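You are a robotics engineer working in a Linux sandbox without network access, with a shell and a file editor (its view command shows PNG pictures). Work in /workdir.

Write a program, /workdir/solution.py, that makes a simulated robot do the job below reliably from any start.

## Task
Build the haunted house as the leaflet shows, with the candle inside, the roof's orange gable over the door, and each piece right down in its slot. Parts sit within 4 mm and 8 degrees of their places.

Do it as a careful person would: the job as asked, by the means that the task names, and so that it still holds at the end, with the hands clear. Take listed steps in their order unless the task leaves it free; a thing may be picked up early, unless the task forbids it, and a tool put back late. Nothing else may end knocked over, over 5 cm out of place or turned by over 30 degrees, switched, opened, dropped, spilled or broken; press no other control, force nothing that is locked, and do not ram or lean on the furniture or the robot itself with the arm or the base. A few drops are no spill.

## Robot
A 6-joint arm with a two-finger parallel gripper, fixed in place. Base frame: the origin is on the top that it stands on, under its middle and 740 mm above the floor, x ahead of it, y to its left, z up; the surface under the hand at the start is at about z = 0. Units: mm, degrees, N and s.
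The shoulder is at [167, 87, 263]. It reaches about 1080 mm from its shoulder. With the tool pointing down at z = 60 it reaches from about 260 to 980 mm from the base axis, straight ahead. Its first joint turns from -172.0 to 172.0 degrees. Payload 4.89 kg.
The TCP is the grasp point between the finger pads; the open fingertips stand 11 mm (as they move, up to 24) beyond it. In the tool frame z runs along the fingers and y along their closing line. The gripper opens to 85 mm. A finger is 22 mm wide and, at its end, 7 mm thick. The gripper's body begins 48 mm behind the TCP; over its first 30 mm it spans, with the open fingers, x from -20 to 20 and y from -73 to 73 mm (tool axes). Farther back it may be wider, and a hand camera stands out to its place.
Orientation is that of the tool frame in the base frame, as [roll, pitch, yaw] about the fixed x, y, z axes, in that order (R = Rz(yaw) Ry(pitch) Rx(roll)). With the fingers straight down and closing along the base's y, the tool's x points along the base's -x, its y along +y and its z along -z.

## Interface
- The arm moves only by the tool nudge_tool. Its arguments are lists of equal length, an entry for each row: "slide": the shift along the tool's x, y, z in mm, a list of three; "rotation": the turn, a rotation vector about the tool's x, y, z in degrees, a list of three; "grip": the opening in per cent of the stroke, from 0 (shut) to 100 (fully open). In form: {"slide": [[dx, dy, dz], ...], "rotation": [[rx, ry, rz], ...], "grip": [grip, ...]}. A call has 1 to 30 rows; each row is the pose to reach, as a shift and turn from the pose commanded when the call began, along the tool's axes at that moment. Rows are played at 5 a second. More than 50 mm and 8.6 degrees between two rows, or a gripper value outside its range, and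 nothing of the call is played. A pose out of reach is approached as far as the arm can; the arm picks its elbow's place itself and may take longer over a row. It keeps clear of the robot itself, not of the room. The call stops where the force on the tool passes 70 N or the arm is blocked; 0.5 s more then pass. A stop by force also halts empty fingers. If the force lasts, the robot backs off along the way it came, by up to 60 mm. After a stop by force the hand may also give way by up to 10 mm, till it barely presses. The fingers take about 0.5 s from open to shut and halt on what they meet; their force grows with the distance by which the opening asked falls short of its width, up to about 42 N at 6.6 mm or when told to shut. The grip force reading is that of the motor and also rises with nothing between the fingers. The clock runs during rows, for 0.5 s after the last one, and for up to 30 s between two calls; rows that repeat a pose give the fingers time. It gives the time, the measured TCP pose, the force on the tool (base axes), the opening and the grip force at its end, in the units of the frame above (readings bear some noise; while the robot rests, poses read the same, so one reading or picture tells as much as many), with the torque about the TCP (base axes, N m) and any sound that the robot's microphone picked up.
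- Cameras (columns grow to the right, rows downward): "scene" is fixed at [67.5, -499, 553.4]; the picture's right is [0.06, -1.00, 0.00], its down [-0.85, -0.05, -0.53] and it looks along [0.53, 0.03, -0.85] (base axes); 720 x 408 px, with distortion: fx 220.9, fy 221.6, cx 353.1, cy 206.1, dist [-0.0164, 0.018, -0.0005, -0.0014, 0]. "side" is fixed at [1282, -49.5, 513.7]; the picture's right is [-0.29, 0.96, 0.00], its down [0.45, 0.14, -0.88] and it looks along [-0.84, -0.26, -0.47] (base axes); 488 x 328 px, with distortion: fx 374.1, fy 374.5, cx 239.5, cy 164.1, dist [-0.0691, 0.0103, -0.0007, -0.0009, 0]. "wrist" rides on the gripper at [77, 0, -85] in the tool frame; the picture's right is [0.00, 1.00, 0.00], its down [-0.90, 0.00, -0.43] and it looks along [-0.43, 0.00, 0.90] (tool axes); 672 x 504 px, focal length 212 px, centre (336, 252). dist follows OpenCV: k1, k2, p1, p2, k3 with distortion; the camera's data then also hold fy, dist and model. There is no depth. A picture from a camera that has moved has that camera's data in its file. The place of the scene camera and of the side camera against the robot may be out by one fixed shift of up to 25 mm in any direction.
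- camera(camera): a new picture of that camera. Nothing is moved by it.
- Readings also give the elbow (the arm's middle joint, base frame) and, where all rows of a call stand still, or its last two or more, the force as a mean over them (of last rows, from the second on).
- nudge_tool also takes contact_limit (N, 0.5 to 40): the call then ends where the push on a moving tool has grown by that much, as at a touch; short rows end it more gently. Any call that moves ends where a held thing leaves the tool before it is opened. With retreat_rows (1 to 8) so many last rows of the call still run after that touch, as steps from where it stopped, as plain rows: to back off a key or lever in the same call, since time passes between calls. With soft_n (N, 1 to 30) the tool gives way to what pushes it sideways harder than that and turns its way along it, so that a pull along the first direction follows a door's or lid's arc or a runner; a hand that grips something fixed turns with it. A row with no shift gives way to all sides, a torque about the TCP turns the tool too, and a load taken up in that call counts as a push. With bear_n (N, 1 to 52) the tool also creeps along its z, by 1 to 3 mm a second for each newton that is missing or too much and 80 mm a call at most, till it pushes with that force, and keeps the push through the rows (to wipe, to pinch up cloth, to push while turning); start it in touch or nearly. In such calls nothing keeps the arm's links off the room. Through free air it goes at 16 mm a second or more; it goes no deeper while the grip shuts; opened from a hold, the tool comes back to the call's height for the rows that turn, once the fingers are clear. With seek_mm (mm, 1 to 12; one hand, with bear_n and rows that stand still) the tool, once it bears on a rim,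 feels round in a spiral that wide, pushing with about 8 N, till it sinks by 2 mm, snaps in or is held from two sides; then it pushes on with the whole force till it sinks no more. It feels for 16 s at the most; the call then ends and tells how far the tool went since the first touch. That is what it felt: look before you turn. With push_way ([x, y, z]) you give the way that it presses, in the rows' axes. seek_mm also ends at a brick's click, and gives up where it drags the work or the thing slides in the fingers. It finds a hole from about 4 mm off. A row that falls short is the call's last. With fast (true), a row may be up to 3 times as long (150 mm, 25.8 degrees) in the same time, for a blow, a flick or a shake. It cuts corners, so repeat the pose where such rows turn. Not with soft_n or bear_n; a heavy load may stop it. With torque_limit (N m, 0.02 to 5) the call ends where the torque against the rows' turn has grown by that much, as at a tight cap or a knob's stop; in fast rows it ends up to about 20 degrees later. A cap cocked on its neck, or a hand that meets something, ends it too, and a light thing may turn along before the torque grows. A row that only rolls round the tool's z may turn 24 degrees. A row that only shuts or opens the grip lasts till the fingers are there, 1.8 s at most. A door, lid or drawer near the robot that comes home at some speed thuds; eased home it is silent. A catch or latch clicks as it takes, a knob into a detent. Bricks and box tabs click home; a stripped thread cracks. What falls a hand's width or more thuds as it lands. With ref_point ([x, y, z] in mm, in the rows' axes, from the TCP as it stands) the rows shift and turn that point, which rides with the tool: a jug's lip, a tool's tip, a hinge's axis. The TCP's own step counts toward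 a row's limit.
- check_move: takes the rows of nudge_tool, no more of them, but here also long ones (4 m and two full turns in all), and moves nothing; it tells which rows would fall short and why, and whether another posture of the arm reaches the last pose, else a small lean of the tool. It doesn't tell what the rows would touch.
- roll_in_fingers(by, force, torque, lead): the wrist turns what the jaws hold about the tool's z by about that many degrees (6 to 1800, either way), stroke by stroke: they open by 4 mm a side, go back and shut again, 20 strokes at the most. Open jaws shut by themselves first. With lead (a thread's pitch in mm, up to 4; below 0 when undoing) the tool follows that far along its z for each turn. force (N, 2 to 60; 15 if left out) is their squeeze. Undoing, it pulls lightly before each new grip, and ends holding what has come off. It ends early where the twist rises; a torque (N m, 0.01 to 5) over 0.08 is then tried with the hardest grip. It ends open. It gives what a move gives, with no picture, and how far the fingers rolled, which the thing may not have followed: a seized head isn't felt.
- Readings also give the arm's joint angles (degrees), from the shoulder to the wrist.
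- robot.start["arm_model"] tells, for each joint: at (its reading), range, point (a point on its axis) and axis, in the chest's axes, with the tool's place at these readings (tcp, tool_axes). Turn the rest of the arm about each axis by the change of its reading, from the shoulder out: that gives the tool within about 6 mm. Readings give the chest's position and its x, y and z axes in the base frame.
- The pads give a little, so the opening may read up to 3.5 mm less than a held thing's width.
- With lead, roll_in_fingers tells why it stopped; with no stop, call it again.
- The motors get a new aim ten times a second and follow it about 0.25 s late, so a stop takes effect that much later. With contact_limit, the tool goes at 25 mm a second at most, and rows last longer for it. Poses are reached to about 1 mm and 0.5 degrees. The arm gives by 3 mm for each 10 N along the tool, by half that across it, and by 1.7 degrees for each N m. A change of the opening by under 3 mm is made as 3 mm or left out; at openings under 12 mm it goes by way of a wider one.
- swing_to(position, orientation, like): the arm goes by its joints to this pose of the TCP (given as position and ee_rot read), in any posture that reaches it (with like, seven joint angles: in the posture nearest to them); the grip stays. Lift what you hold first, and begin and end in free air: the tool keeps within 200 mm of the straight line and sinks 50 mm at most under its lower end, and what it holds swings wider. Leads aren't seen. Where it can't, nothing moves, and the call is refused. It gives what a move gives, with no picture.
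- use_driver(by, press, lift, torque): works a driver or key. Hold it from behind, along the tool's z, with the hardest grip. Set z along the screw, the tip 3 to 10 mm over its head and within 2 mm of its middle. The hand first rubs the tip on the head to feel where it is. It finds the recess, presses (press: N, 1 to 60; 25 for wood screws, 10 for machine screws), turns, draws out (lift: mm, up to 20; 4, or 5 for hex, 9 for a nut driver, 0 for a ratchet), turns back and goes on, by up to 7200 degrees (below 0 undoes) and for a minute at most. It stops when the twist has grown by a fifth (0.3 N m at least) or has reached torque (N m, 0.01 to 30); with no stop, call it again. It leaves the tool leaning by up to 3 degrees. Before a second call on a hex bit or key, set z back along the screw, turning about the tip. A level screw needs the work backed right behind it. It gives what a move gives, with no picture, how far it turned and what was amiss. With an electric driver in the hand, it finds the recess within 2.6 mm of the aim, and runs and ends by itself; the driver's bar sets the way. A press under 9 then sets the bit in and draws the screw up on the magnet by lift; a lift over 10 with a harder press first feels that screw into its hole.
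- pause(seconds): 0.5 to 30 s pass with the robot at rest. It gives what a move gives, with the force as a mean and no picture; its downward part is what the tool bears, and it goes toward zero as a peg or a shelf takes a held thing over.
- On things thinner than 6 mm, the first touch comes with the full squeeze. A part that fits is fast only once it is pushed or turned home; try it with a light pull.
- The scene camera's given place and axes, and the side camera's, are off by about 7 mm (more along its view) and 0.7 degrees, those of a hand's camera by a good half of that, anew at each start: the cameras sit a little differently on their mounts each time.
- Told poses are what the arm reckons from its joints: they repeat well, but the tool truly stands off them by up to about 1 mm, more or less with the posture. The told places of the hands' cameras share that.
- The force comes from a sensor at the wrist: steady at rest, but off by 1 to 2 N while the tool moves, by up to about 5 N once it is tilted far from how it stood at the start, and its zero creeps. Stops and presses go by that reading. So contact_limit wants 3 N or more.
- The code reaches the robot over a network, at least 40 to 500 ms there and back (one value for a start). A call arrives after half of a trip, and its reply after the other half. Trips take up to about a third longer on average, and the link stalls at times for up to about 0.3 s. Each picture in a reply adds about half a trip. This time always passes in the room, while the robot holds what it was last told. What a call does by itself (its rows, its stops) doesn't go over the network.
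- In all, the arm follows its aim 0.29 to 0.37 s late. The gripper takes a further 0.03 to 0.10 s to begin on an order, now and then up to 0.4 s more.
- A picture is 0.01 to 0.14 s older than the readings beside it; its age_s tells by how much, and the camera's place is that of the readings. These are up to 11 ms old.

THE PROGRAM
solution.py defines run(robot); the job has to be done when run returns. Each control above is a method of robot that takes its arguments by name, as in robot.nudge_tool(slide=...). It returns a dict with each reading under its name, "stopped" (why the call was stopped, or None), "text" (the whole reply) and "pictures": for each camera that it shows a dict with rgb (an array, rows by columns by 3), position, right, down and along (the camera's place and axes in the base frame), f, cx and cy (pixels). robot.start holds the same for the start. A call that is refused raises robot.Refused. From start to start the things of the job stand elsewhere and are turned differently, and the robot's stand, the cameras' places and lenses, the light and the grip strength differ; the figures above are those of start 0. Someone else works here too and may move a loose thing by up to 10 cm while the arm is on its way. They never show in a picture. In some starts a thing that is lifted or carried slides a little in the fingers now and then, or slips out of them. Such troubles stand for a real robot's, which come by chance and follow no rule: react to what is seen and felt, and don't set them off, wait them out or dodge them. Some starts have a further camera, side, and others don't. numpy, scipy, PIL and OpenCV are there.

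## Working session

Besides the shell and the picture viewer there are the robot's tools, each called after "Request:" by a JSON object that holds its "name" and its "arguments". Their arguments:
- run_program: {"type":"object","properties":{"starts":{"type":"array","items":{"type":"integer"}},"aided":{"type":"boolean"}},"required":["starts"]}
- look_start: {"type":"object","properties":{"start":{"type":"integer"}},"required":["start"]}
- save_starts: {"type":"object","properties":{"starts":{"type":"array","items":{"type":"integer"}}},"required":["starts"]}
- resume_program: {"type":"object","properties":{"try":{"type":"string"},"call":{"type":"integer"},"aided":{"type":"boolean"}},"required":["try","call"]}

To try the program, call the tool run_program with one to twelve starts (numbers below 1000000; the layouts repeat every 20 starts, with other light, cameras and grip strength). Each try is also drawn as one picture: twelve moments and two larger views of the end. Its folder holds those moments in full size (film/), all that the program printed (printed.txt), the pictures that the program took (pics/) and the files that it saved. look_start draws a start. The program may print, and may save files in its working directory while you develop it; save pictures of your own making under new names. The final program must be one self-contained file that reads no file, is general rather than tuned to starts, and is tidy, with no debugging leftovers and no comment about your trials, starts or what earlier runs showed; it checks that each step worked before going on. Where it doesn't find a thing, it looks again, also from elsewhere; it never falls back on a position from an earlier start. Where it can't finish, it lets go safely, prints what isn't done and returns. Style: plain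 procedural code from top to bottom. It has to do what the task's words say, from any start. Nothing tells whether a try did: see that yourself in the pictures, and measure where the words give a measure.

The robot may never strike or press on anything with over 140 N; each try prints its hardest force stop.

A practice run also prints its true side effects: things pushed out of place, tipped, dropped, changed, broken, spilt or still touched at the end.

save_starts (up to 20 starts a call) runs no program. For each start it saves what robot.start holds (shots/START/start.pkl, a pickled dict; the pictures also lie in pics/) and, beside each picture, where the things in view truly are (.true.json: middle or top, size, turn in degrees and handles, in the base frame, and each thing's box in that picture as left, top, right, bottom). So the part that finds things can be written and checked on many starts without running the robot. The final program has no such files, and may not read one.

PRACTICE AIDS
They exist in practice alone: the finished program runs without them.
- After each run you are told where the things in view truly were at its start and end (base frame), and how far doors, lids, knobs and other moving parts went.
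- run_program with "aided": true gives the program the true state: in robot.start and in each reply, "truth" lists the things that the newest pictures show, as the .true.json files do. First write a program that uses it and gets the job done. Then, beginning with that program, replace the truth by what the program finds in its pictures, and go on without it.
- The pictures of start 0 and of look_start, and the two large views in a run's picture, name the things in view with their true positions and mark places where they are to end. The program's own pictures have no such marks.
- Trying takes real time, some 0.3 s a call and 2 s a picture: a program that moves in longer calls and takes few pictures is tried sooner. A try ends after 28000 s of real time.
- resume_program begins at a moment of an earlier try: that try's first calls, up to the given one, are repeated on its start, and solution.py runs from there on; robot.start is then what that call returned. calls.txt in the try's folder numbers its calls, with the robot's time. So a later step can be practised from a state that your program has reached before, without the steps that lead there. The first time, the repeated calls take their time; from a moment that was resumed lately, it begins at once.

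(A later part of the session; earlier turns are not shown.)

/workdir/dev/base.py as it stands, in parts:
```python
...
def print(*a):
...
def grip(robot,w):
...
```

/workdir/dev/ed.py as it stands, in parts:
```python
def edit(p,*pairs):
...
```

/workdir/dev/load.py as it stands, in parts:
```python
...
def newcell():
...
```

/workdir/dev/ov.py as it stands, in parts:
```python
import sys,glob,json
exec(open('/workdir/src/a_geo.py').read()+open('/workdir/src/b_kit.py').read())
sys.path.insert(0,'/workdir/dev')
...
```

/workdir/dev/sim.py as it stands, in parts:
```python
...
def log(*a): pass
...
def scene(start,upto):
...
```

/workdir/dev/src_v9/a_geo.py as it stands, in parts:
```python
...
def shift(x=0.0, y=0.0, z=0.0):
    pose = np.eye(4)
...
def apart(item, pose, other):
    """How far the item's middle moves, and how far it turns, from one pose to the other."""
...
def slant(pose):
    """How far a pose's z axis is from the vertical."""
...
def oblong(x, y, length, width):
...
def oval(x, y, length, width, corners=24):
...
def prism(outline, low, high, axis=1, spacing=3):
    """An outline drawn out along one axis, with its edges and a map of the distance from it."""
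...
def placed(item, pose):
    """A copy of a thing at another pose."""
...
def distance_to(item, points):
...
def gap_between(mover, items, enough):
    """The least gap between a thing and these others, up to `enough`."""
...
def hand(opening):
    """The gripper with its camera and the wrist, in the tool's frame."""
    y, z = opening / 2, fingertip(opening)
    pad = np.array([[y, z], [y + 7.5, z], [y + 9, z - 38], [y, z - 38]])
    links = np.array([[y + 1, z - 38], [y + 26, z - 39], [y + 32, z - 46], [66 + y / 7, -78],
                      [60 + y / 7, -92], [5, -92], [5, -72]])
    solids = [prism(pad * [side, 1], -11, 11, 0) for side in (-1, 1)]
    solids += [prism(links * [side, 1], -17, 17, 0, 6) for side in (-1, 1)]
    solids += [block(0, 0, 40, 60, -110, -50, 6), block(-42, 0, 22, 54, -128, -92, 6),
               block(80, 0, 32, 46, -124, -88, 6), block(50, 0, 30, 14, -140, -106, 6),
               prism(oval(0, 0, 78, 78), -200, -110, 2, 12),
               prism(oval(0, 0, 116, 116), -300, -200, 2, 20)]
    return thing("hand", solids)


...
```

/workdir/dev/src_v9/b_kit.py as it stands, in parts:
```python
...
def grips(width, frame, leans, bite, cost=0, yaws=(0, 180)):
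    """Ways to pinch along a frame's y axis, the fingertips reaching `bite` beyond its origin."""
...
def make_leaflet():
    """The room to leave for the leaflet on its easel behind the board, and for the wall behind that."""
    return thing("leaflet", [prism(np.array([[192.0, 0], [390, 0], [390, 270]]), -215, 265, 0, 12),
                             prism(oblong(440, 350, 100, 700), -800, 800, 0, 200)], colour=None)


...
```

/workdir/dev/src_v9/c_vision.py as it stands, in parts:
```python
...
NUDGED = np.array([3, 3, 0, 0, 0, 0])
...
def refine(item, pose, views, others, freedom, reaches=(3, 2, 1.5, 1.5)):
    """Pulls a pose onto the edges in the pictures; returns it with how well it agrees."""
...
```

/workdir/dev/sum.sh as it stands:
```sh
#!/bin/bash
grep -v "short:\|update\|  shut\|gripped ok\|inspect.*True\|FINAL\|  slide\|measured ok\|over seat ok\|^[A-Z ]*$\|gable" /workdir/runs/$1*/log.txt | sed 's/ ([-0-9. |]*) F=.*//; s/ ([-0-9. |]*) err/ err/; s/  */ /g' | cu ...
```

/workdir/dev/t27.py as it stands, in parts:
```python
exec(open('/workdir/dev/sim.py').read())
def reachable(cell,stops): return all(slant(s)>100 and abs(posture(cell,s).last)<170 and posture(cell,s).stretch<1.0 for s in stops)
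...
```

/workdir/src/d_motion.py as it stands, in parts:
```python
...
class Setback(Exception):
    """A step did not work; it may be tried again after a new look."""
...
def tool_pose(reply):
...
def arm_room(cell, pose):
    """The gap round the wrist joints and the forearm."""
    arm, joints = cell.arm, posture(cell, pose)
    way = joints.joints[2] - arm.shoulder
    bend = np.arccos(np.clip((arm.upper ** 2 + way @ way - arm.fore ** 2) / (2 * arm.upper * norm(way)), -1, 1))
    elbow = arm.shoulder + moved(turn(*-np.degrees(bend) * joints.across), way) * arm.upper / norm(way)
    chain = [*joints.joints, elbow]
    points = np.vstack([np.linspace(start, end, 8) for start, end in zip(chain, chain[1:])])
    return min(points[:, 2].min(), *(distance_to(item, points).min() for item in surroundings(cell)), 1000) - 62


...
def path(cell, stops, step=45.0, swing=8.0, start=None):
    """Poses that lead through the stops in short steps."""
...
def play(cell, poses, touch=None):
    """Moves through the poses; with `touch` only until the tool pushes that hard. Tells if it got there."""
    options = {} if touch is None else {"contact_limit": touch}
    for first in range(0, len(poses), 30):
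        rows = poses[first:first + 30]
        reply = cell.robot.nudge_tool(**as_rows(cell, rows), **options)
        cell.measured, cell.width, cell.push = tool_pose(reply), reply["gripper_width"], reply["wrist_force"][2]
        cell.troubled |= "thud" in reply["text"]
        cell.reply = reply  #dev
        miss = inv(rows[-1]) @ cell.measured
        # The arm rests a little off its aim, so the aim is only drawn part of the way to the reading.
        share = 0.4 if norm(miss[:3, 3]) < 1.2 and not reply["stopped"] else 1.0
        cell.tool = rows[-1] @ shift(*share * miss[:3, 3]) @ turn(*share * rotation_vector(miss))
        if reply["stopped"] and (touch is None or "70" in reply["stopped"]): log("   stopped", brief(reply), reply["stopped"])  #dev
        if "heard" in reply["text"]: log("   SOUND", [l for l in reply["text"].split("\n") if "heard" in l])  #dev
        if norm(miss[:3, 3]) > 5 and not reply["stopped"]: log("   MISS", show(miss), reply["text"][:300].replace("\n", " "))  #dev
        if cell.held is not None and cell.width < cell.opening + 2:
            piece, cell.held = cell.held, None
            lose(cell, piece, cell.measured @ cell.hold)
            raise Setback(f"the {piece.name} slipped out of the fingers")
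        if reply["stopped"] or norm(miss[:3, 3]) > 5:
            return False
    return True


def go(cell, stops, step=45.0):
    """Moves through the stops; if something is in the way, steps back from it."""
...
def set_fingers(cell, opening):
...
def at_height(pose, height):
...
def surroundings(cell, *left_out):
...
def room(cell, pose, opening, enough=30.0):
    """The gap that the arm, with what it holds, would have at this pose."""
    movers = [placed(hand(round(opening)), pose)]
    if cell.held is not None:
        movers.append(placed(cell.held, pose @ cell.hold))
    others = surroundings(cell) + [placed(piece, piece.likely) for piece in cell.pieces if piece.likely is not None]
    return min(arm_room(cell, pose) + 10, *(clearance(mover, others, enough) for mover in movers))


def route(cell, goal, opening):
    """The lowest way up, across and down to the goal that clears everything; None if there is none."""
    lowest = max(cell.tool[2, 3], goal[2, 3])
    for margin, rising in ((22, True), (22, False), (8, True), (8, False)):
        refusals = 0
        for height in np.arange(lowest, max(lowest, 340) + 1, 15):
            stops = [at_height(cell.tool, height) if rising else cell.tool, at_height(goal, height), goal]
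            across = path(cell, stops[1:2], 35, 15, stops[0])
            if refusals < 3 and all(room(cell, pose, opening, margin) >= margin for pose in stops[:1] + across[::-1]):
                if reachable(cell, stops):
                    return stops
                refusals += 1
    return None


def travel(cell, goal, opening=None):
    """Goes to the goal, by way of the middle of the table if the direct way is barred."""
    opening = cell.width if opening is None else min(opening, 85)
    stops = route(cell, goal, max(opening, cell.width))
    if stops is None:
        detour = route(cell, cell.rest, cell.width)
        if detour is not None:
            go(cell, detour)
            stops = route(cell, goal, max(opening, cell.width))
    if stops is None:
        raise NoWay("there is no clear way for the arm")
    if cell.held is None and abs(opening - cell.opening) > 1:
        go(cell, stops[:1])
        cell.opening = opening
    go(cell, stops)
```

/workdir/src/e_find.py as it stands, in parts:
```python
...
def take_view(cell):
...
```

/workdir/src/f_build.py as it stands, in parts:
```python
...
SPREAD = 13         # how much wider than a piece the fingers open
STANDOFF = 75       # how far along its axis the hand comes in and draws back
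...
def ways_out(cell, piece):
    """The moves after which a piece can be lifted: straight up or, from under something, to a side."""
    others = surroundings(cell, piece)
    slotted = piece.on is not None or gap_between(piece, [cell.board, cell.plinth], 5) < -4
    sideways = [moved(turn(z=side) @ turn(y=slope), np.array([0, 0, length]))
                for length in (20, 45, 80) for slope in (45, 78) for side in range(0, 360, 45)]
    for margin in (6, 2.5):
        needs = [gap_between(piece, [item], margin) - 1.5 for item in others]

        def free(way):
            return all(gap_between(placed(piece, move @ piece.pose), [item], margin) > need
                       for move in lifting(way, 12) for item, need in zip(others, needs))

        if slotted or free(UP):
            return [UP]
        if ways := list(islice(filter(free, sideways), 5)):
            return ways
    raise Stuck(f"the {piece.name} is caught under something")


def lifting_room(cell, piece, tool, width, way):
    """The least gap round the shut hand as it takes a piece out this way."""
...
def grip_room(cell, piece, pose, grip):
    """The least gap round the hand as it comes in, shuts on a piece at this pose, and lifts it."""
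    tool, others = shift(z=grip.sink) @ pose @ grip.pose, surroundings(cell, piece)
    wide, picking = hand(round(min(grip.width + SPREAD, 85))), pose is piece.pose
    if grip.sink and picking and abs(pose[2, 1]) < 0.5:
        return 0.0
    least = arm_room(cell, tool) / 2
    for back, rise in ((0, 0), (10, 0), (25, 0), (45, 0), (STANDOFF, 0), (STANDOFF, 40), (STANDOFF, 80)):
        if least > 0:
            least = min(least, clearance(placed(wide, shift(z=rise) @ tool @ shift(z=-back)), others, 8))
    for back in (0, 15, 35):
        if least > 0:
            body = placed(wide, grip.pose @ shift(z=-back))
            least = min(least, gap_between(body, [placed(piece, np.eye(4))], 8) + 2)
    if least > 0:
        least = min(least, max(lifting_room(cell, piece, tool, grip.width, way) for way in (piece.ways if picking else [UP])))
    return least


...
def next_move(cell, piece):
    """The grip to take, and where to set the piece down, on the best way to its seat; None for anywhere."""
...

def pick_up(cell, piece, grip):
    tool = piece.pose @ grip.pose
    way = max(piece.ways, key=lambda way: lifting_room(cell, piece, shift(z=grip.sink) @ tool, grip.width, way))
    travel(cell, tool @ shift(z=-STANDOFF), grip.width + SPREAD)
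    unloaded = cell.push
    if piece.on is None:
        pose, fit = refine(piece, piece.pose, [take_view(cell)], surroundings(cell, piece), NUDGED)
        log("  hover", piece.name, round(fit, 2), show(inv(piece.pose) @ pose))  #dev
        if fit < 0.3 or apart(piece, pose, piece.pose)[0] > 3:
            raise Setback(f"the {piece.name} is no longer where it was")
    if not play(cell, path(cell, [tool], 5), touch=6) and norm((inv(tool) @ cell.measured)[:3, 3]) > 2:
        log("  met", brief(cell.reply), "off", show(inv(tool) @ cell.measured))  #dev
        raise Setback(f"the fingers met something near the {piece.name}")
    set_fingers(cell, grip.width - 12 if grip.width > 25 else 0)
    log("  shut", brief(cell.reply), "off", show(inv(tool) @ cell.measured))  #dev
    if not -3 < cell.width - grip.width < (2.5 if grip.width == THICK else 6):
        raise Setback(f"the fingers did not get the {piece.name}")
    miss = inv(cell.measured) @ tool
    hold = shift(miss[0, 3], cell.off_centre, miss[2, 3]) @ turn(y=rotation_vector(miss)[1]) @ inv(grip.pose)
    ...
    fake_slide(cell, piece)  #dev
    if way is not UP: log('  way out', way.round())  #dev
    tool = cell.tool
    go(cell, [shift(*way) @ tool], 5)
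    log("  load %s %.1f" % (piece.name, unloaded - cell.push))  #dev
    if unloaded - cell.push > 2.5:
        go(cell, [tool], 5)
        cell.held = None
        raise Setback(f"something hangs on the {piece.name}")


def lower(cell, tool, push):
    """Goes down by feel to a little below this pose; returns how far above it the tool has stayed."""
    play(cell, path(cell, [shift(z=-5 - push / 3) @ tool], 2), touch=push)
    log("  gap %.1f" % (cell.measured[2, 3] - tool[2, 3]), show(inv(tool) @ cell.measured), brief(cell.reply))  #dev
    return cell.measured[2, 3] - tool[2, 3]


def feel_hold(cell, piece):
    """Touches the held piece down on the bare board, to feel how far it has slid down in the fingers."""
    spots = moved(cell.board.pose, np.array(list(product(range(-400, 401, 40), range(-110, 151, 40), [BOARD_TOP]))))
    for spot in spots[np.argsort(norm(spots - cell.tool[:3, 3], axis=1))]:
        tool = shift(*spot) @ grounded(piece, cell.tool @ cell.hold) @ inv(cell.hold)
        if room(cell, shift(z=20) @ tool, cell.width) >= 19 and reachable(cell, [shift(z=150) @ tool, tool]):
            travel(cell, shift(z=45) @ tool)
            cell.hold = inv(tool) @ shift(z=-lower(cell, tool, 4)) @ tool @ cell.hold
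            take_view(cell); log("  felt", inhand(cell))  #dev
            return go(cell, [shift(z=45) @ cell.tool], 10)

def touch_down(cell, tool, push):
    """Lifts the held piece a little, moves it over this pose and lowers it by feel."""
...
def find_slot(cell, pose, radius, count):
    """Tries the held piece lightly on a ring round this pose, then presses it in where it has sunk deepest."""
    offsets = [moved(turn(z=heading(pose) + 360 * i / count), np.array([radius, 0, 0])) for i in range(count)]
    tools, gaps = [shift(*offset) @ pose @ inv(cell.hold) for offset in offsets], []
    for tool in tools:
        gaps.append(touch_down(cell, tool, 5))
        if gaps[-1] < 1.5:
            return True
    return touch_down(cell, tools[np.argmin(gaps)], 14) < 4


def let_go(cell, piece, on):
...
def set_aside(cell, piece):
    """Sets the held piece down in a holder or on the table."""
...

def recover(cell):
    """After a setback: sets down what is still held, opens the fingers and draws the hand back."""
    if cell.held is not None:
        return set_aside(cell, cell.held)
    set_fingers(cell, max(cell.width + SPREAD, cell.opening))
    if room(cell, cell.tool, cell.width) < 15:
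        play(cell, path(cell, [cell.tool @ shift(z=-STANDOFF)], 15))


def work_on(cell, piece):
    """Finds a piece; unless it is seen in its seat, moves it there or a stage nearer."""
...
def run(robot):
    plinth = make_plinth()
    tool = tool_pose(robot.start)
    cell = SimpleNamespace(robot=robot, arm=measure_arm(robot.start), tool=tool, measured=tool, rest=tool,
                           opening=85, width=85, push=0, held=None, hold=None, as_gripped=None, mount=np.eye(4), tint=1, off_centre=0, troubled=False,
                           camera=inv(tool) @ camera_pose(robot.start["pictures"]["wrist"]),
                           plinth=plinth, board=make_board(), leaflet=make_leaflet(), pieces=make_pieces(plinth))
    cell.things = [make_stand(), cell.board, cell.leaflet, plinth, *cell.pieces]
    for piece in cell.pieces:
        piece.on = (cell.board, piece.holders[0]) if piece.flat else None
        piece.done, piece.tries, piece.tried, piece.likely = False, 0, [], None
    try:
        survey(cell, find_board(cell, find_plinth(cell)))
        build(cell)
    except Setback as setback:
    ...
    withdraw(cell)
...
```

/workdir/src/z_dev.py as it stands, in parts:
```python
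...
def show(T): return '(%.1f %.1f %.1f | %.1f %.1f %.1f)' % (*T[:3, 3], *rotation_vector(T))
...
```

```bash
cd /workdir; cat dev/gaps.py; python dev/gaps.py 30 | cut -c1-220 | head -60; dev/sum.sh 035_start240 200 | awk '!s[$0]++' | grep -n -A32 "DROPPED gravestone"
```

```text
import glob,re,sys,collections
S=collections.defaultdict(list)
for f in sorted(glob.glob('/workdir/runs/0*/log.txt')):
    n=int(f.split('/')[-2][:3])
    if n<int(sys.argv[1]): continue
    L=open(f).read().split('\n');cur=None
    for l in L+['END']:
        if l and l[0]!=' ':
            if cur and cur['g'] and cur['to'] in('seat','holder'): S[cur['name'],cur['w'],cur['to']].append(cur)
            cur=dict(run=f.split('/')[-2],name=l.lower(),g=[],to=None,w=None,slid=False)
        elif cur is None: continue
        elif l.startswith('  plan'):
            m=re.search(r"\[\(\d+, \d+, \d+, '(\w+)', '(w\d+)', 'lean (\d+) (\d+)'",l)
            if m: cur['to'],cur['w'],cur['lean']=m[1],m[2],m[4]
        elif l.startswith('  measured') and not cur['g']: cur['slid']='SLID' in l
        elif l.startswith('  gap'): cur['g'].append(l.split()[1])
        elif l.startswith('  felt'): cur['g'][-1]='|'
for k,v in sorted(S.items()):
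    ok=[c for c in v if not c['slid']]
    print(k,len(ok),'first',sum(len(c['g'])==1 for c in ok),'push',[c['g'][0] for c in ok if len(c['g'])==2])
    for c in ok:
        if len(c['g'])>2: print('      ',c['run'],'lean',c['lean'],' '.join(c['g']))
('bat', 'w5', 'seat') 26 first 22 push ['7.9']
       034_start223 lean 0 9.4 9.6 | 11.5 11.5 11.5 2.1 2.1 2.1 1.9
       034_start232 lean 20 9.2 9.1 | 8.8 8.8 8.7 8.3 8.5 -0.8
       034_start234 lean 0 10.0 9.9 | 9.3 9.2 9.2 9.1 9.0 -0.3
('bat', 'w69', 'seat') 2 first 2 push []
('candle', 'w36', 'seat') 39 first 39 push []
('chimney', 'w24', 'seat') 34 first 27 push ['9.5', '10.0', '2.0', '9.5', '9.6']
       030_start144 lean 60 9.7 9.2 | 9.5 9.0 9.1 8.7 8.3 7.8 -2.3
       034_start232 lean 60 9.8 10.0 | 9.7 9.8 0.8
('crown', 'w21', 'seat') 1 first 1 push []
('crown', 'w5', 'seat') 25 first 25 push []
('door wall', 'w5', 'seat') 36 first 34 push ['9.4', '11.7']
('ghost', 'w41', 'holder') 18 first 18 push []
('ghost', 'w5', 'holder') 11 first 11 push []
('ghost', 'w5', 'seat') 31 first 26 push ['9.5', '3.8', '9.9', '9.8', '9.5']
('gravestone', 'w31', 'seat') 2 first 0 push ['6.2', '11.4']
('gravestone', 'w32', 'seat') 1 first 1 push []
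('gravestone', 'w5', 'seat') 31 first 25 push ['9.0', '9.7', '9.3', '9.6', '9.3', '9.4']
('left fence', 'w5', 'seat') 1 first 1 push []
('left fence', 'w59', 'seat') 1 first 0 push ['10.7']
('left fence', 'w60', 'seat') 33 first 14 push ['9.8', '9.6', '10.1', '11.2', '9.5', '9.9', '9.8', '9.2', '9.2', '8.0', '10.3', '9.6', '9.2', '9.5']
       030_start149 lean 15 10.6 10.1 | 10.5 9.5 8.9 -0.6
       030_start152 lean 15 11.3 10.9 | 12.2 2.3
       030_start157 lean 15 11.4 10.9 | 9.6 -0.5
       033_start198 lean 15 10.2 9.4 | 9.1 -0.5
       034_start232 lean 15 9.5 11.4 | -0.3
('left wall', 'w5', 'holder') 5 first 2 push ['13.4', '12.5']
       033_start210 lean 30 12.7 12.7 | -0.3
('left wall', 'w5', 'seat') 33 first 32 push []
       030_start151 lean 0 6.1 6.1 | 0.2
('left wall', 'w77', 'holder') 1 first 1 push []
('right fence', 'w59', 'seat') 3 first 1 push ['11.3']
       030_start144 lean 33 12.9 10.6 | 10.1 9.2 6.8 5.5 5.7 2.6
('right fence', 'w60', 'seat') 33 first 17 push ['9.2', '9.5', '10.0', '9.8', '11.4', '9.4', '9.6', '10.1', '10.2']
       030_start144 lean 15 11.5 10.6 | 11.0 10.9 10.1 9.4 8.2 -5.0
       030_start149 lean 15 10.6 9.6 | 11.1 10.8 10.7 10.6 8.6 -0.9
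       031_start144 lean 15 10.6 9.3 | 10.1 10.7 10.3 10.3 -1.0
       032_start198 lean 15 10.3 11.5 | 11.0 8.8 11.0 -0.4
       034_start222 lean 15 11.3 9.9 | 11.1 10.0 11.3 9.9 9.0 11.0 10.7 | 11.3 11.4 11.3 -0.0
       034_start223 lean 15 9.7 11.6 | -0.2
       034_start226 lean 15 9.9 11.4 | 10.6 0.0
('right wall', 'w5', 'holder') 4 first 3 push ['11.7']
('right wall', 'w5', 'seat') 34 first 33 push ['2.9']
('roof', 'w18', 'seat') 29 first 28 push []
       031_start163 lean 0 4.3 4.3 | 0.2
('trunk', 'w21', 'seat') 1 first 1 push []
('trunk', 'w5', 'seat') 33 first 27 push ['9.3', '9.6', '8.8', '9.5']
       033_start205 lean 0 9.5 10.7 | 11.0 10.5 10.8 10.5 10.2 10.4 9.5 | 10.8 10.7 11.3 10.1 10.4 11.0 11.0 10.9 9.8 10.7 10.9 10.9 10.7 9.6 10.9 11.0 10.6 9.2
       033_start216 lean 0 10.1 10.0 | 10.6 9.2 9.6 9.2 9.2 9.0 9.0 | 10.7 11.1 11.2 11.4 9.8 11.2 11.1 10.2 8.0 9.2 9.0 9.0 8.6 7.5 8.7 8.8 8.4 5.8
('trunk', 'w67', 'seat') 3 first 3 push []
('window wall', 'w5', 'seat') 33 first 31 push ['9.1', '11.4']
('window wall', 'w76', 'seat') 1 first 0 push ['10.5']
('window wall', 'w77', 'holder') 1 first 1 push []
('window wall', 'w77', 'seat') 4 first 3 push ['12.5']
107:DROPPED gravestone from K [-333. -33. 154.]
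108- SOUND ['heard: thud']
109-SETBACK the gravestone slipped out of the fingers (practice)
110- search gravestone 141 [ 812. -234. -0.] [0.26, 0.18, 0.12, 0.11]
111- search gravestone 147 [ 812. -234. -0.] [0.28, 0.17, 0.12, 0.13]
112- search gravestone 150 [ 780. -313. -0.] [0.32, 0.33, 0.3, 0.29]
113- confirm gravestone fit 0.31 paint 0.24 loose err [-16.2 45.3 -9.1] yaw 130.5 tilt 103/90
114- search gravestone 155 [ 780. -113. -0.] [0.44, 0.34, 0.27, 0.26]
115- confirm gravestone fit 0.49 paint 0.62 loose err [ 0.5 4.2 -0.3] yaw -90.6 tilt 96/90
116- sunk 3.5
117-SETBACK no grip reaches the gravestone
118- confirm gravestone fit 0.76 paint 0.75 loose err [-0.6 0.9 0.2] yaw -128.6 tilt 93/90
119- confirm ghost fit 0.70 paint 0.80 loose err [-0.1 0.4 0.3] yaw -0.1 tilt 0/0
120- plan ghost tested 9 2 [(22, 2, 0, 'seat', 'w5', 'lean 10 10', 'room 8.0 8.0')]
121- hover ghost 0.82 (-0.0 -0.6 -0.0 | -0.0 0.0 -0.0)
122- load ghost 0.5
123--0.2  confirm ghost fit 0.79 paint 0.62 plinth err [0.1 1.3 0.2] yaw -0.6 tilt 0/0
124- confirm right fence fit 0.83 paint 0.34 loose err [-0.4 0.4 0.1] yaw -179.7 tilt 89/90
125- confirm right fence fit 0.74 paint 0.43 loose err [-0.1 0.6 -1. ] yaw -179.8 tilt 88/90
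126- sunk 1.3
127- plan right fence tested 533 4 [(20, 464, 16, 'table', 'w59', 'lean 2 0', 'room 3.9 4.0'), (16, 664, 1, 'seat', 'w59', 'lean 57 33', 'room 4.0 6.8')]
128- hover right fence 0.84 (0.6 0.0 -0.2 | 0.0 0.0 0.0)
129- load right fence 1.1
130-DROPPED right fence from K [-140. -32. 118.]
131-SETBACK the right fence slipped out of the fingers (practice)
132- search right fence 181 [ 619. -231. -0.] [0.74, 0.74, 0.74, 0.74]
133- confirm right fence fit 0.76 paint 0.53 loose err [-0.5 0.2 0.2] yaw -179.5 tilt 86/86
134- confirm right fence fit 0.80 paint 0.46 loose err [-1. 0. -0.2] yaw -179.4 tilt 85/86
135- plan right fence tested 530 4 [(20, 480, 16, 'table', 'w59', 'lean 7 0', 'room 4.5 4.0'), (16, 664, 1, 'seat', 'w59', 'lean 57 33', 'room 4.0 6.8')]
136- hover right fence 0.8 (0.5 0.0 0.2 | -0.0 0.0 -0.0)
137- load right fence 1.3
138--0.8  confirm right fence fit 0.79 paint 0.49 loose err [-0.6 0.9 -1. ] yaw -179.9 tilt 90/90
139- plan right fence tested 45 2 [(20, 736, 1, 'seat', 'w59', 'lean 57 33', 'room 3.3 8.0')]
```

```bash
cd /workdir; grep -v "short:" runs/035_start240/log.txt | grep -n -B7 -A2 "did not get\|  met" | cut -c1-210 | head -90; grep "update plinth" runs/035_start240/log.txt | awk '{gsub(/[(]/,""); if ($4*$4+$5*$5>4) print}' | cut -c1-120
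```

```text
48-  inspect door wall 0.70 share 1.07 True err [-0.3  1.3  0. ] yaw 0.1 tilt 0/0
49-WINDOW WALL
50-  confirm window wall fit 0.77 paint 0.88 loose (-0.1 1.5 -0.9 | 0.0 -0.0 0.1) err [-0.3  0.5 -0.3] yaw -180.0 tilt 42/43
51-  sunk 2.1
52-  plan window wall tested 46 2 [(22, 937, 0, 'seat', 'w77', 'lean 9 33', 'room 5.0 6.7')]
53-  hover window wall 0.56 (-0.5 -0.3 -0.2 | 0.0 0.0 0.0)
54-  shut F=[-0.8, 0.1, 0.5] w=66.1 g=0 off (-0.1 0.5 -0.7 | 0.2 0.1 -0.0)
55:SETBACK the fingers did not get the window wall
56-   update plinth 0.85 (-0.0 0.0 0.0 | 0.0 0.0 -0.0) err [-0.2  1.2 -0. ] yaw 0.0 tilt 0/0
57-  inspect door wall 0.70 share 1.07 True err [-0.2  1.3  0. ] yaw 0.0 tilt 0/0
58-WINDOW WALL
59-  confirm window wall fit 0.71 paint 0.86 loose (10.6 0.2 -2.1 | 5.4 -1.4 -176.4) err [-0.6  0.7  0. ] yaw -0.1 tilt 42/43
60-  sunk 2.1
61-  plan window wall tested 99 2 [(22, 927, 0, 'seat', 'w77', 'lean 10 33', 'room 3.0 6.7')]
62-  hover window wall 0.63 (0.1 -1.4 1.3 | -0.0 -0.0 0.0)
63-  shut F=[-1.3, -0.8, 2.0] w=65.2 g=0 off (-0.4 0.1 -0.4 | -0.2 0.2 0.1)
64:SETBACK the fingers did not get the window wall
65-   update plinth 0.84 (0.1 -0.2 0.0 | 0.0 0.0 0.0) err [-0.3  1.4 -0. ] yaw 0.1 tilt 0/0
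66-  inspect door wall 0.73 share 1.07 True err [-0.3  1.5 -0. ] yaw 0.1 tilt 0/0
--
447-  gap 16.5 (-0.9 -14.1 -8.6 | -0.3 0.0 -0.1) F=[-2.1, -1.8, 0.3] w=4.8 g=29 STOP
448-GRAVESTONE
449-  confirm gravestone fit 0.81 paint 0.60 loose (-0.7 8.9 0.0 | 3.0 -1.3 28.2) err [-0.5  0.7 -1.6] yaw -179.0 tilt 87/90
450-  sunk 2.7
451-  plan gravestone tested 475 26 [(20, 418, 15, 'table', 'w31', 'lean 3 0', 'room 4.5 4.0'), (15, 626, 0, 'seat', 'w31', 'lean 45 45', 'room 4.0 8.0')]
452-  hover gravestone 0.8 (0.1 0.0 -0.0 | 0.0 -0.0 -0.0)
453-  shut F=[-1.6, -1.9, 6.7] w=19.3 g=0 off (-0.3 -0.6 -2.8 | 0.0 -0.2 -0.1)
454:SETBACK the fingers did not get the gravestone
455-   update plinth 0.86 (-0.1 -0.3 0.0 | 0.0 0.0 -0.0) err [-0.4  1.5 -0. ] yaw 0.3 tilt 0/0
456-  inspect roof 0.69 share 1.19 True err [-0.8  1.   0.1] yaw 0.3 tilt 0/0
--
466-  confirm bat fit 0.51 paint 0.56 roof (-0.1 0.5 0.8 | -0.8 0.3 0.3) err [-0.2  0.2  1.2] yaw 179.6 tilt 1/0
467-GRAVESTONE
468-  confirm gravestone fit 0.80 paint 0.65 loose (9.0 2.7 -1.3 | 0.4 6.2 2.1) err [-0.6 -0.  -1.7] yaw 178.9 tilt 87/90
469-  sunk 2.7
470-  plan gravestone tested 453 30 [(20, 406, 15, 'table', 'w31', 'lean 3 0', 'room 4.3 4.0'), (15, 626, 0, 'seat', 'w31', 'lean 45 45', 'room 4.0 8.0')]
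471-  hover gravestone 0.78 (0.2 0.0 0.7 | -0.0 -0.0 -0.0)
472-  shut F=[-3.1, -0.4, 9.3] w=19.3 g=0 off (0.0 0.1 -3.8 | 0.4 -0.3 -0.1)
473:SETBACK the fingers did not get the gravestone
474-   update plinth 0.86 (0.1 -0.2 0.0 | 0.0 0.0 0.0) err [-0.5  1.7 -0. ] yaw 0.3 tilt 0/0
475-  inspect roof 0.67 share 1.19 True err [-0.8  1.2  0.1] yaw 0.3 tilt 0/0
--
485-  confirm bat fit 0.53 paint 0.59 roof (-0.2 0.2 0.6 | -1.1 -0.0 0.4) err [-0.1  0.6  1. ] yaw 179.7 tilt 1/0
486-GRAVESTONE
487-  confirm gravestone fit 0.78 paint 0.62 loose (-13.4 2.9 0.3 | 0.4 1.5 1.3) err [-0.6 -0.4 -2.2] yaw 178.2 tilt 86/90
488-  sunk 3.6
489-  plan gravestone tested 441 31 [(20, 422, 15, 'table', 'w31', 'lean 4 0', 'room 5.3 4.0'), (15, 626, 0, 'seat', 'w31', 'lean 45 45', 'room 4.0 8.0')]
490-  hover gravestone 0.72 (-0.3 0.1 1.1 | 0.0 -0.0 -0.0)
491-  shut F=[-1.1, -0.8, 6.5] w=18.8 g=0 off (-0.5 0.1 -2.6 | -0.3 -0.2 0.1)
492:SETBACK the fingers did not get the gravestone
493-   update plinth 0.85 (-0.1 0.0 0.0 | 0.0 0.0 0.0) err [-0.4  1.7 -0. ] yaw 0.3 tilt 0/0
494-  inspect roof 0.67 share 1.19 True err [-0.7  1.2  0.1] yaw 0.3 tilt 0/0
   update plinth 0.21 9.3 -2.0 0.0 | 0.0 0.0 5.7) err [ 1.6 12.2 -0. ] yaw 6.7 tilt 0/0
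   update plinth 0.81 11.0 8.6 0.0 | 0.0 0.0 -0.9) err [-0.   1.6 -0. ] yaw 0.2 tilt 0/0
```

```bash
cd /workdir; grep -v "short:" runs/035_start240/log.txt | grep -n -B16 -A8 "update plinth 0.21" | cut -c1-230
```

```text
126-  load right wall 1.0
127-  over seat SLID d=[ 0.5 -1.2  6.4] tilt 0/4 w=4.8
128-  measured SLID d=[ 0.5 -1.2  6.4] tilt 0/4 w=4.8
129-   update board 0.23 (6.9 2.6 0.0 | 0.0 0.0 -0.7) err [ 3.8 10.3 -0. ] yaw 0.4 tilt 0/0
130-  gap 13.0 (6.5 -0.3 -11.2 | -0.1 0.4 -0.0) F=[-0.4, 0.0, 1.7] w=4.8 g=30 STOP
131-  gap 3.4 (1.3 0.1 -3.2 | 0.1 -0.1 0.1) F=[-1.0, 0.2, 1.9] w=4.8 g=29 STOP
132-RIGHT WALL
133-  confirm right wall fit 0.79 paint 0.71 loose (3.7 0.1 -0.4 | -0.1 0.0 0.6) err [-0.7  1.  -0.4] yaw -179.4 tilt 0/0
134-  plan right wall tested 18 2 [(48, 1, 0, 'seat', 'w5', 'lean 0 0', 'room 8.0 8.0')]
135-  hover right wall 0.72 (0.2 1.3 0.0 | 0.0 -0.0 0.0)
136-  shut F=[-0.3, -0.4, 0.4] w=4.8 g=29 off (-0.1 0.1 0.1 | 0.1 -0.1 -0.2)
137-  gripped ok d=[ 0.7 -0.9 -0.4] tilt 0/0 w=4.8 fit 0.66
138-  way out [14. 14.  4.]
139-  load right wall 0.6
140-  over seat ok d=[ 0.2 -1.5  0.3] tilt 0/0 w=4.8
141-  measured ok d=[ 0.2 -1.5  0.3] tilt 0/0 w=4.8
142:   update plinth 0.21 (9.3 -2.0 0.0 | 0.0 0.0 5.7) err [ 1.6 12.2 -0. ] yaw 6.7 tilt 0/0
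143-SETBACK the plinth is not where it was
144-  over seat ok d=[-1.2 -1.1 -0.2] tilt 0/0 w=4.8
145-  measured ok d=[-1.2 -1.1 -0.2] tilt 0/0 w=4.8
146-   update board 0.19 (0.6 -0.0 0.0 | 0.0 0.0 -0.0) err [10.4 10.  -0. ] yaw 1.0 tilt 0/0
147-  gap 11.7 (0.0 -0.1 -11.7 | 0.0 0.3 -0.1) F=[-0.9, -0.3, 0.6] w=4.8 g=29 STOP
148-  gap 11.8 (0.1 -0.1 -11.8 | -0.0 -0.1 -0.1) F=[-0.7, 0.1, 1.2] w=4.8 g=29 STOP
149-  gap -0.2 (0.2 0.7 0.2 | 0.0 -0.1 0.2) F=[-0.5, -0.1, 0.3] w=4.8 g=30 STOP
150-  felt ok d=[-1.1 -0.9  0. ] tilt 0/0 w=4.8
```

```bash
cd /workdir; cp -r src dev/src_v10; cat > /tmp/e1.py <<'E'
exec(open('dev/ed.py').read())
edit('a_geo.py',("prism(oval(0, 0, 116, 116), -300, -200, 2, 20)]","prism(oval(0, 0, 130, 130), -305, -200, 2, 20)]"))
edit('b_kit.py',("prism(oblong(440, 350, 100, 700), -800, 800, 0, 200)]","prism(oblong(430, 350, 100, 700), -800, 800, 0, 200)]"))
edit('d_motion.py',
("    return min(points[:, 2].min(), *(distance_to(item, points).min() for item in surroundings(cell)), 1000) - 62",
 "    return min(points[:, 2].min() + 8, *(distance_to(item, points).min() for item in surroundings(cell))) - 70"),
("""        cell.measured, cell.width, cell.push = tool_pose(reply), reply["gripper_width"], reply["wrist_force"][2]
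""","""        cell.measured, cell.push = tool_pose(reply), reply["wrist_force"][2]
        cell.width, cell.squeeze = reply["gripper_width"], reply["grip_force"]
"""),
("""def travel(cell, goal, opening=None):
    \"\"\"Goes to the goal, by way of the middle of the table if the direct way is barred.\"\"\"
    opening = cell.width if opening is None else min(opening, 85)
    stops = route(cell, goal, max(opening, cell.width))
    if stops is None:
""","""def edge_away(cell):
    \"\"\"If the empty hand is hemmed in, shifts it a little the way that gives it most room.\"\"\"
    if cell.held is None and room(cell, cell.tool, cell.width) < 12:
        poses = [shift(*way) @ cell.tool for way in product((0, -20, 20), (0, -20, 20), (20, 0))]
        play(cell, path(cell, [max(poses, key=lambda pose: room(cell, pose, cell.width))], 10), touch=6)


def travel(cell, goal, opening=None):
    \"\"\"Goes to the goal, by way of the middle of the table if the direct way is barred.\"\"\"
    opening = cell.width if opening is None else min(opening, 85)
    stops = route(cell, goal, max(opening, cell.width))
    if stops is None:
        edge_away(cell)
"""))
edit('f_build.py',
("""    slotted = piece.on is not None or gap_between(piece, [cell.board, cell.plinth], 5) < -4
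""","""    slotted = piece.on is not None or any(gap_between(placed(piece, shift(z=z) @ piece.pose), [cell.board, cell.plinth], 5) < -4
                                          for z in (0, 5))
"""),
("    least = arm_room(cell, tool) / 2\n","    least = min(arm_room(cell, tool @ shift(z=-back)) for back in (0, STANDOFF)) + 3\n"),
("""def pick_up(cell, piece, grip):
    tool = piece.pose @ grip.pose
    way = max(piece.ways, key=lambda way: lifting_room(cell, piece, shift(z=grip.sink) @ tool, grip.width, way))
    travel(cell, tool @ shift(z=-STANDOFF), grip.width + SPREAD)
    unloaded = cell.push
    if piece.on is None:
        pose, fit = refine(piece, piece.pose, [take_view(cell)], surroundings(cell, piece), NUDGED)
        log("  hover", piece.name, round(fit, 2), show(inv(piece.pose) @ pose))  #dev
        if fit < 0.3 or apart(piece, pose, piece.pose)[0] > 3:
            raise Setback(f"the {piece.name} is no longer where it was")
    if not play(""","""def take_hold(cell, piece, grip):
    \"\"\"Goes in by feel, shuts the fingers, checks what they hold, and lifts it a little.\"\"\"
    tool, unloaded = piece.pose @ grip.pose, cell.push
    way = max(piece.ways, key=lambda way: lifting_room(cell, piece, shift(z=grip.sink) @ tool, grip.width, way))
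    if not play("""),
("""        raise Setback(f"something hangs on the {piece.name}")
""","""        raise Setback(f"something hangs on the {piece.name}")


def pick_up(cell, piece, grip):
    \"\"\"Takes a piece with this grip; if that fails, the open hand goes back the way it came.\"\"\"
    before = piece.pose @ grip.pose @ shift(z=-STANDOFF)
    travel(cell, before, grip.width + SPREAD)
    if piece.on is None:
        pose, fit = refine(piece, piece.pose, [take_view(cell)], surroundings(cell, piece), NUDGED)
        log("  hover", piece.name, round(fit, 2), show(inv(piece.pose) @ pose))  #dev
        if fit < 0.3 or apart(piece, pose, piece.pose)[0] > 3:
            raise Setback(f"the {piece.name} is no longer where it was")
    try:
        take_hold(cell, piece, grip)
    except Setback:
        if cell.held is None:
            set_fingers(cell, max(cell.width, grip.width) + SPREAD)
            go(cell, [before], 15)
        raise
"""),
("""    return touch_down(cell, tools[np.argmin(gaps)], 14) < 4
""","""    return -3.5 < touch_down(cell, tools[np.argmin(gaps)], np.clip(cell.squeeze / 2, 7, 14)) < 4
"""),
("""def recover(cell):
    \"\"\"After a setback: sets down what is still held, opens the fingers and draws the hand back.\"\"\"
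    if cell.held is not None:
        return set_aside(cell, cell.held)
    set_fingers(cell, max(cell.width + SPREAD, cell.opening))
    if room(cell, cell.tool, cell.width) < 15:
        play(cell, path(cell, [cell.tool @ shift(z=-STANDOFF)], 15))


""",""),
("""    recover(cell)
    for piece in cell.pieces:""","""    if cell.held is not None:
        set_aside(cell, cell.held)
    for piece in cell.pieces:"""),
("""    try:
        recover(cell)
        travel(cell, cell.rest)
    except Setback:
        if cell.held is not None:
            play(cell, path(cell, [at_height(cell.tool, 0)], 5), touch=4)
            cell.held = None
        set_fingers(cell, cell.width + SPREAD)
        play(cell, path(cell, [cell.tool @ shift(z=-STANDOFF)], 10), touch=10)
""","""    with suppress(Setback):
        if cell.held is not None:
            set_aside(cell, cell.held)
    with suppress(Setback):
        if cell.held is not None:
            play(cell, path(cell, [at_height(cell.tool, 0)], 5), touch=4)
            let_go(cell, cell.held, None)
    with suppress(Setback):
        travel(cell, cell.rest)
"""),
("""                           opening=85, width=85, push=0, held=None, hold=None, as_gripped=None, mount=np.eye(4), tint=1, off_centre=0, troubled=False,
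""","""                           opening=85, width=85, squeeze=0, push=0, held=None, hold=None, as_gripped=None,
                           mount=np.eye(4), tint=1, off_centre=0, troubled=False,
"""))
E
python /tmp/e1.py; cat dev/ed.py; grep -n "recover" src/*.py; cat dev/sim.py | head -30
```

```text
def edit(p,*pairs):
    p='/workdir/src/'+p;s=open(p).read()
    for a,b in pairs:
        assert s.count(a)==1,(p,a,s.count(a))
        s=s.replace(a,b)
    open(p,'w').write(s)
def cut(p,a,b,new=''):
    p='/workdir/src/'+p;s=open(p).read();i=s.index(a);j=s.index(b,i) if b else len(s);open(p,'w').write(s[:i]+new+s[j:])
__name__='x'
exec(open('/workdir/dev/load.py').read())
import pickle
def log(*a): pass
def reachable(cell,stops): return all(within_range(cell,s) for s in stops)
LAY={0:(490,-254,180),3:(440,-304,180),5:(490,-304,180),2:(491,61,-135),12:(455,25,-135)}
def scene(start,upto):
    st=pickle.load(open(f'/workdir/shots/{start}/start.pkl','rb'));c=newcell();c.arm=measure_arm(st);c.tool=tool_pose(st);c.width=c.opening=85;c.camera=CAM
    T={}
    for f in glob.glob(f'/workdir/shots/{start}/pics/*.true.json'):
        J=json.load(open(f));T.update({t['name']:t for t in (J if isinstance(J,list) else J['things'])})
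    t=T['house plinth'];c.plinth.pose=c.board.pose=c.leaflet.pose=shift(*t['centre'][:2])@turn(z=t['yaw'])
    c.rest=c.plinth.pose@shift(0,-30,300)@turn(z=-90)@FLIP
    for p in c.pieces: p.on,p.tried,p.likely=((c.board,p.holders[0]) if p.flat else None),[],None
    for n,k in (('candle','flameless candle'),('roof','house roof'),('chimney','chimney')):
        t=T[k];p=c.by[n];r=p.rests[2] if t['tilt']>45 else p.rests[0]
        p.pose=shift(*t['centre'][:2],floor_heights(c.things[1:4],np.array([t['centre']]))[0])@turn(z=t['yaw'])@r
    for p in c.pieces:
        if p.name==upto: break
        p.on=(p.base,p.seat)
    follow(c);return c
def ears(P):
    P=[tuple(p) for p in P];out=[];cr=lambda a,b,c:(b[0]-a[0])*(c[1]-a[1])-(b[1]-a[1])*(c[0]-a[0])
    if all(cr(P[i-2],P[i-1],P[i])>=-1e-9 for i in range(len(P))): return [np.array(P)]
    while len(P)>3:
        c=[]
        for i in range(len(P)):
            a,b,d=P[i-2],P[i-1],P[i]
            if cr(a,b,d)>=-1e-9 and not any(cr(a,b,q)>=-1e-9 and cr(b,d,q)>=-1e-9 and cr(d,a,q)>=-1e-9 for q in P if q not in(a,b,d)): c.append((norm(np.subtract(a,d)),i))
        i=min(c)[1]
```

```bash
cd /workdir; export OMP_NUM_THREADS=1 OPENBLAS_NUM_THREADS=1; cat > dev/nominal.py <<'E'
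exec(open('/workdir/dev/sim.py').read())
for s in map(int,sys.argv[1:]):
    out=[]
    for name in [p.name for p in newcell().pieces]:
        c=scene(s,name);p=c.by[name];c.tool=c.rest
        try:
            g,pl=next_move(c,p);G=p.grips[g]
            ok=route(c,p.pose@G.pose@shift(z=-STANDOFF),min(85,G.width+SPREAD)) is not None
            out.append('%s:w%d %d/%s%s%s'%(name[:7].replace(' ',''),G.width,round(180-slant(p.pose@G.pose)),round(180-slant(pl.pose@G.pose)) if pl else 'LAY','' if pl and pl.on and pl.on[0] is p.base else '*','' if ok else '!NOROUTE'))
        except Setback as e: out.append(str(e))
    print(s,' '.join(out),flush=True)
E
(python dev/nominal.py 0 2 3 5 7 9 > /tmp/n1.txt 2>&1 &  python dev/nominal.py 12 13 18 11 16 19 > /tmp/n2.txt 2>&1; wait); cat /tmp/n1.txt /tmp/n2.txt
```

```text
0 candle:w36 0/0 doorwa:w5 0/0 window:w5 0/0!NOROUTE rightw:w5 0/0 leftwa:w5 0/0 roof:w18 0/0 bat:w5 0/0 chimney:w20 26/60 trunk:w5 0/0 crown:w5 0/0 gravest:w5 0/0 ghost:w5 0/0 rightf:w60 15/15 leftfe:w60 15/15
2 candle:w36 0/0 doorwa:w5 0/0 window:w5 0/0 rightw:w5 0/0 leftwa:w5 0/0 roof:w18 0/0 bat:w5 0/0 chimney:w24 5/5* trunk:w5 0/0 crown:w5 0/0 gravest:w5 0/0 ghost:w5 20/20* rightf:w60 15/15 leftfe:w60 15/15
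3 candle:w36 0/0 doorwa:w5 0/0 window:w5 0/0 rightw:w5 0/0 leftwa:w5 0/0 roof:w18 0/0 bat:w5 0/0 chimney:w24 5/5* trunk:w5 10/10 crown:w5 10/10 gravest:w5 0/0 ghost:w5 0/0 rightf:w60 15/15 leftfe:w60 15/15
5 candle:w36 0/0 doorwa:w5 0/0 window:w5 10/10 rightw:w5 0/0 leftwa:w5 0/0 roof:w18 0/0 bat:w5 0/0 chimney:w20 5/5*!NOROUTE trunk:w5 0/0 crown:w5 0/0 gravest:w5 0/0 ghost:w5 0/0 rightf:w60 15/15 leftfe:w60 15/15
7 candle:w36 0/0 doorwa:w5 0/0 window:w5 0/0!NOROUTE rightw:w5 0/0 leftwa:w5 0/0 roof:w18 0/0 bat:w5 0/0 chimney:w24 26/60 trunk:w5 0/0 crown:w5 0/0 gravest:w5 0/0 ghost:w5 0/0 rightf:w60 15/15 leftfe:w60 15/15
9 candle:w36 0/0 doorwa:w5 0/0 window:w5 0/0 rightw:w5 0/0 leftwa:w5 0/0 roof:w18 0/0 bat:w5 0/0 chimney:w24 5/5* trunk:w5 10/10 crown:w5 10/10 gravest:w5 0/0 ghost:w5 0/0 rightf:w60 15/15 leftfe:w60 15/15
12 candle:w36 0/0 doorwa:w5 0/0 window:w5 0/0 rightw:w5 0/0 leftwa:w5 0/0 roof:w18 0/0 bat:w5 10/10 chimney:w24 26/60 trunk:w5 0/0 crown:w5 0/0 gravest:w5 0/0 ghost:w41 15/15* rightf:w60 15/15 leftfe:w60 15/15
13 candle:w36 0/0 doorwa:w5 0/0 window:w5 0/0!NOROUTE rightw:w5 0/0 leftwa:w5 0/0 roof:w18 0/0 bat:w5 0/0 chimney:w24 25/60 trunk:w5 0/0 crown:w5 0/0 gravest:w5 0/0 ghost:w5 0/0 rightf:w60 15/15 leftfe:w60 15/15
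18 candle:w36 0/0 doorwa:w5 0/0 window:w5 0/0!NOROUTE rightw:w5 0/0 leftwa:w5 0/0 roof:w18 0/0 bat:w5 0/0 chimney:w24 20/20*!NOROUTE trunk:w5 0/0 crown:w5 0/0 gravest:w5 0/0 ghost:w5 0/0 rightf:w60 15/15 leftfe:w60 15/15
11 candle:w36 0/0 doorwa:w5 0/0 window:w5 0/0 rightw:w5 0/0 leftwa:w5 0/0 roof:w18 0/0 bat:w5 0/0 chimney:w24 26/60 trunk:w5 10/10 crown:w5 10/10 gravest:w5 0/0 ghost:w5 0/0 rightf:w60 15/15 leftfe:w60 15/15
16 candle:w36 0/0 doorwa:w5 0/0 window:w5 0/0!NOROUTE rightw:w5 0/0 leftwa:w5 0/0 roof:w18 0/0 bat:w5 0/0 chimney:w24 55/30 trunk:w5 0/0 crown:w5 0/0 gravest:w5 0/0 ghost:w5 0/0 rightf:w60 15/15 leftfe:w60 15/15
19 candle:w36 0/0 doorwa:w5 0/0 window:w5 0/0!NOROUTE rightw:w5 0/0 leftwa:w5 0/0 roof:w18 0/0 bat:w5 0/0 chimney:w24 26/60 trunk:w5 0/0 crown:w5 0/0 gravest:w5 0/0 ghost:w5 0/0 rightf:w60 15/15 leftfe:w60 15/15
```

```bash
cd /workdir; export OMP_NUM_THREADS=1 OPENBLAS_NUM_THREADS=1; cat > /tmp/e2.py <<'E'
exec(open('dev/ed.py').read())
edit('d_motion.py',("""    lowest = max(cell.tool[2, 3], goal[2, 3])
    for margin, rising in ((22, True), (22, False), (8, True), (8, False)):
        refusals = 0
""","""    for margin, rising in ((22, True), (22, False), (8, True), (8, False)):
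        lowest, refusals = max(cell.tool[2, 3] * rising, goal[2, 3]), 0
"""))
E
python /tmp/e2.py; (python dev/nominal.py 0 5 > /tmp/n1.txt 2>&1 &  python dev/nominal.py 18 1 > /tmp/n2.txt 2>&1; wait); cat /tmp/n1.txt /tmp/n2.txt; python build.py dev; grep -c . solution.py
```

```text
0 candle:w36 0/0 doorwa:w5 0/0 window:w5 0/0 rightw:w5 0/0 leftwa:w5 0/0 roof:w18 0/0 bat:w5 0/0 chimney:w20 26/60 trunk:w5 0/0 crown:w5 0/0 gravest:w5 0/0 ghost:w5 0/0 rightf:w60 15/15 leftfe:w60 15/15
5 candle:w36 0/0 doorwa:w5 0/0 window:w5 10/10 rightw:w5 0/0 leftwa:w5 0/0 roof:w18 0/0 bat:w5 0/0 chimney:w20 5/5* trunk:w5 0/0 crown:w5 0/0 gravest:w5 0/0 ghost:w5 0/0 rightf:w60 15/15 leftfe:w60 15/15
18 candle:w36 0/0 doorwa:w5 0/0 window:w5 0/0 rightw:w5 0/0 leftwa:w5 0/0 roof:w18 0/0 bat:w5 0/0 chimney:w24 20/20* trunk:w5 0/0 crown:w5 0/0 gravest:w5 0/0 ghost:w5 0/0 rightf:w60 15/15 leftfe:w60 15/15
1 candle:w36 0/0 doorwa:w5 0/0 window:w5 0/0 rightw:w5 0/0 leftwa:w5 0/0 roof:w18 0/0 bat:w5 0/0 chimney:w20 5/5* trunk:w5 0/0 crown:w5 0/0 gravest:w5 0/0 ghost:w5 0/0 rightf:w60 15/15 leftfe:w60 15/15
1746 lines
1434
```

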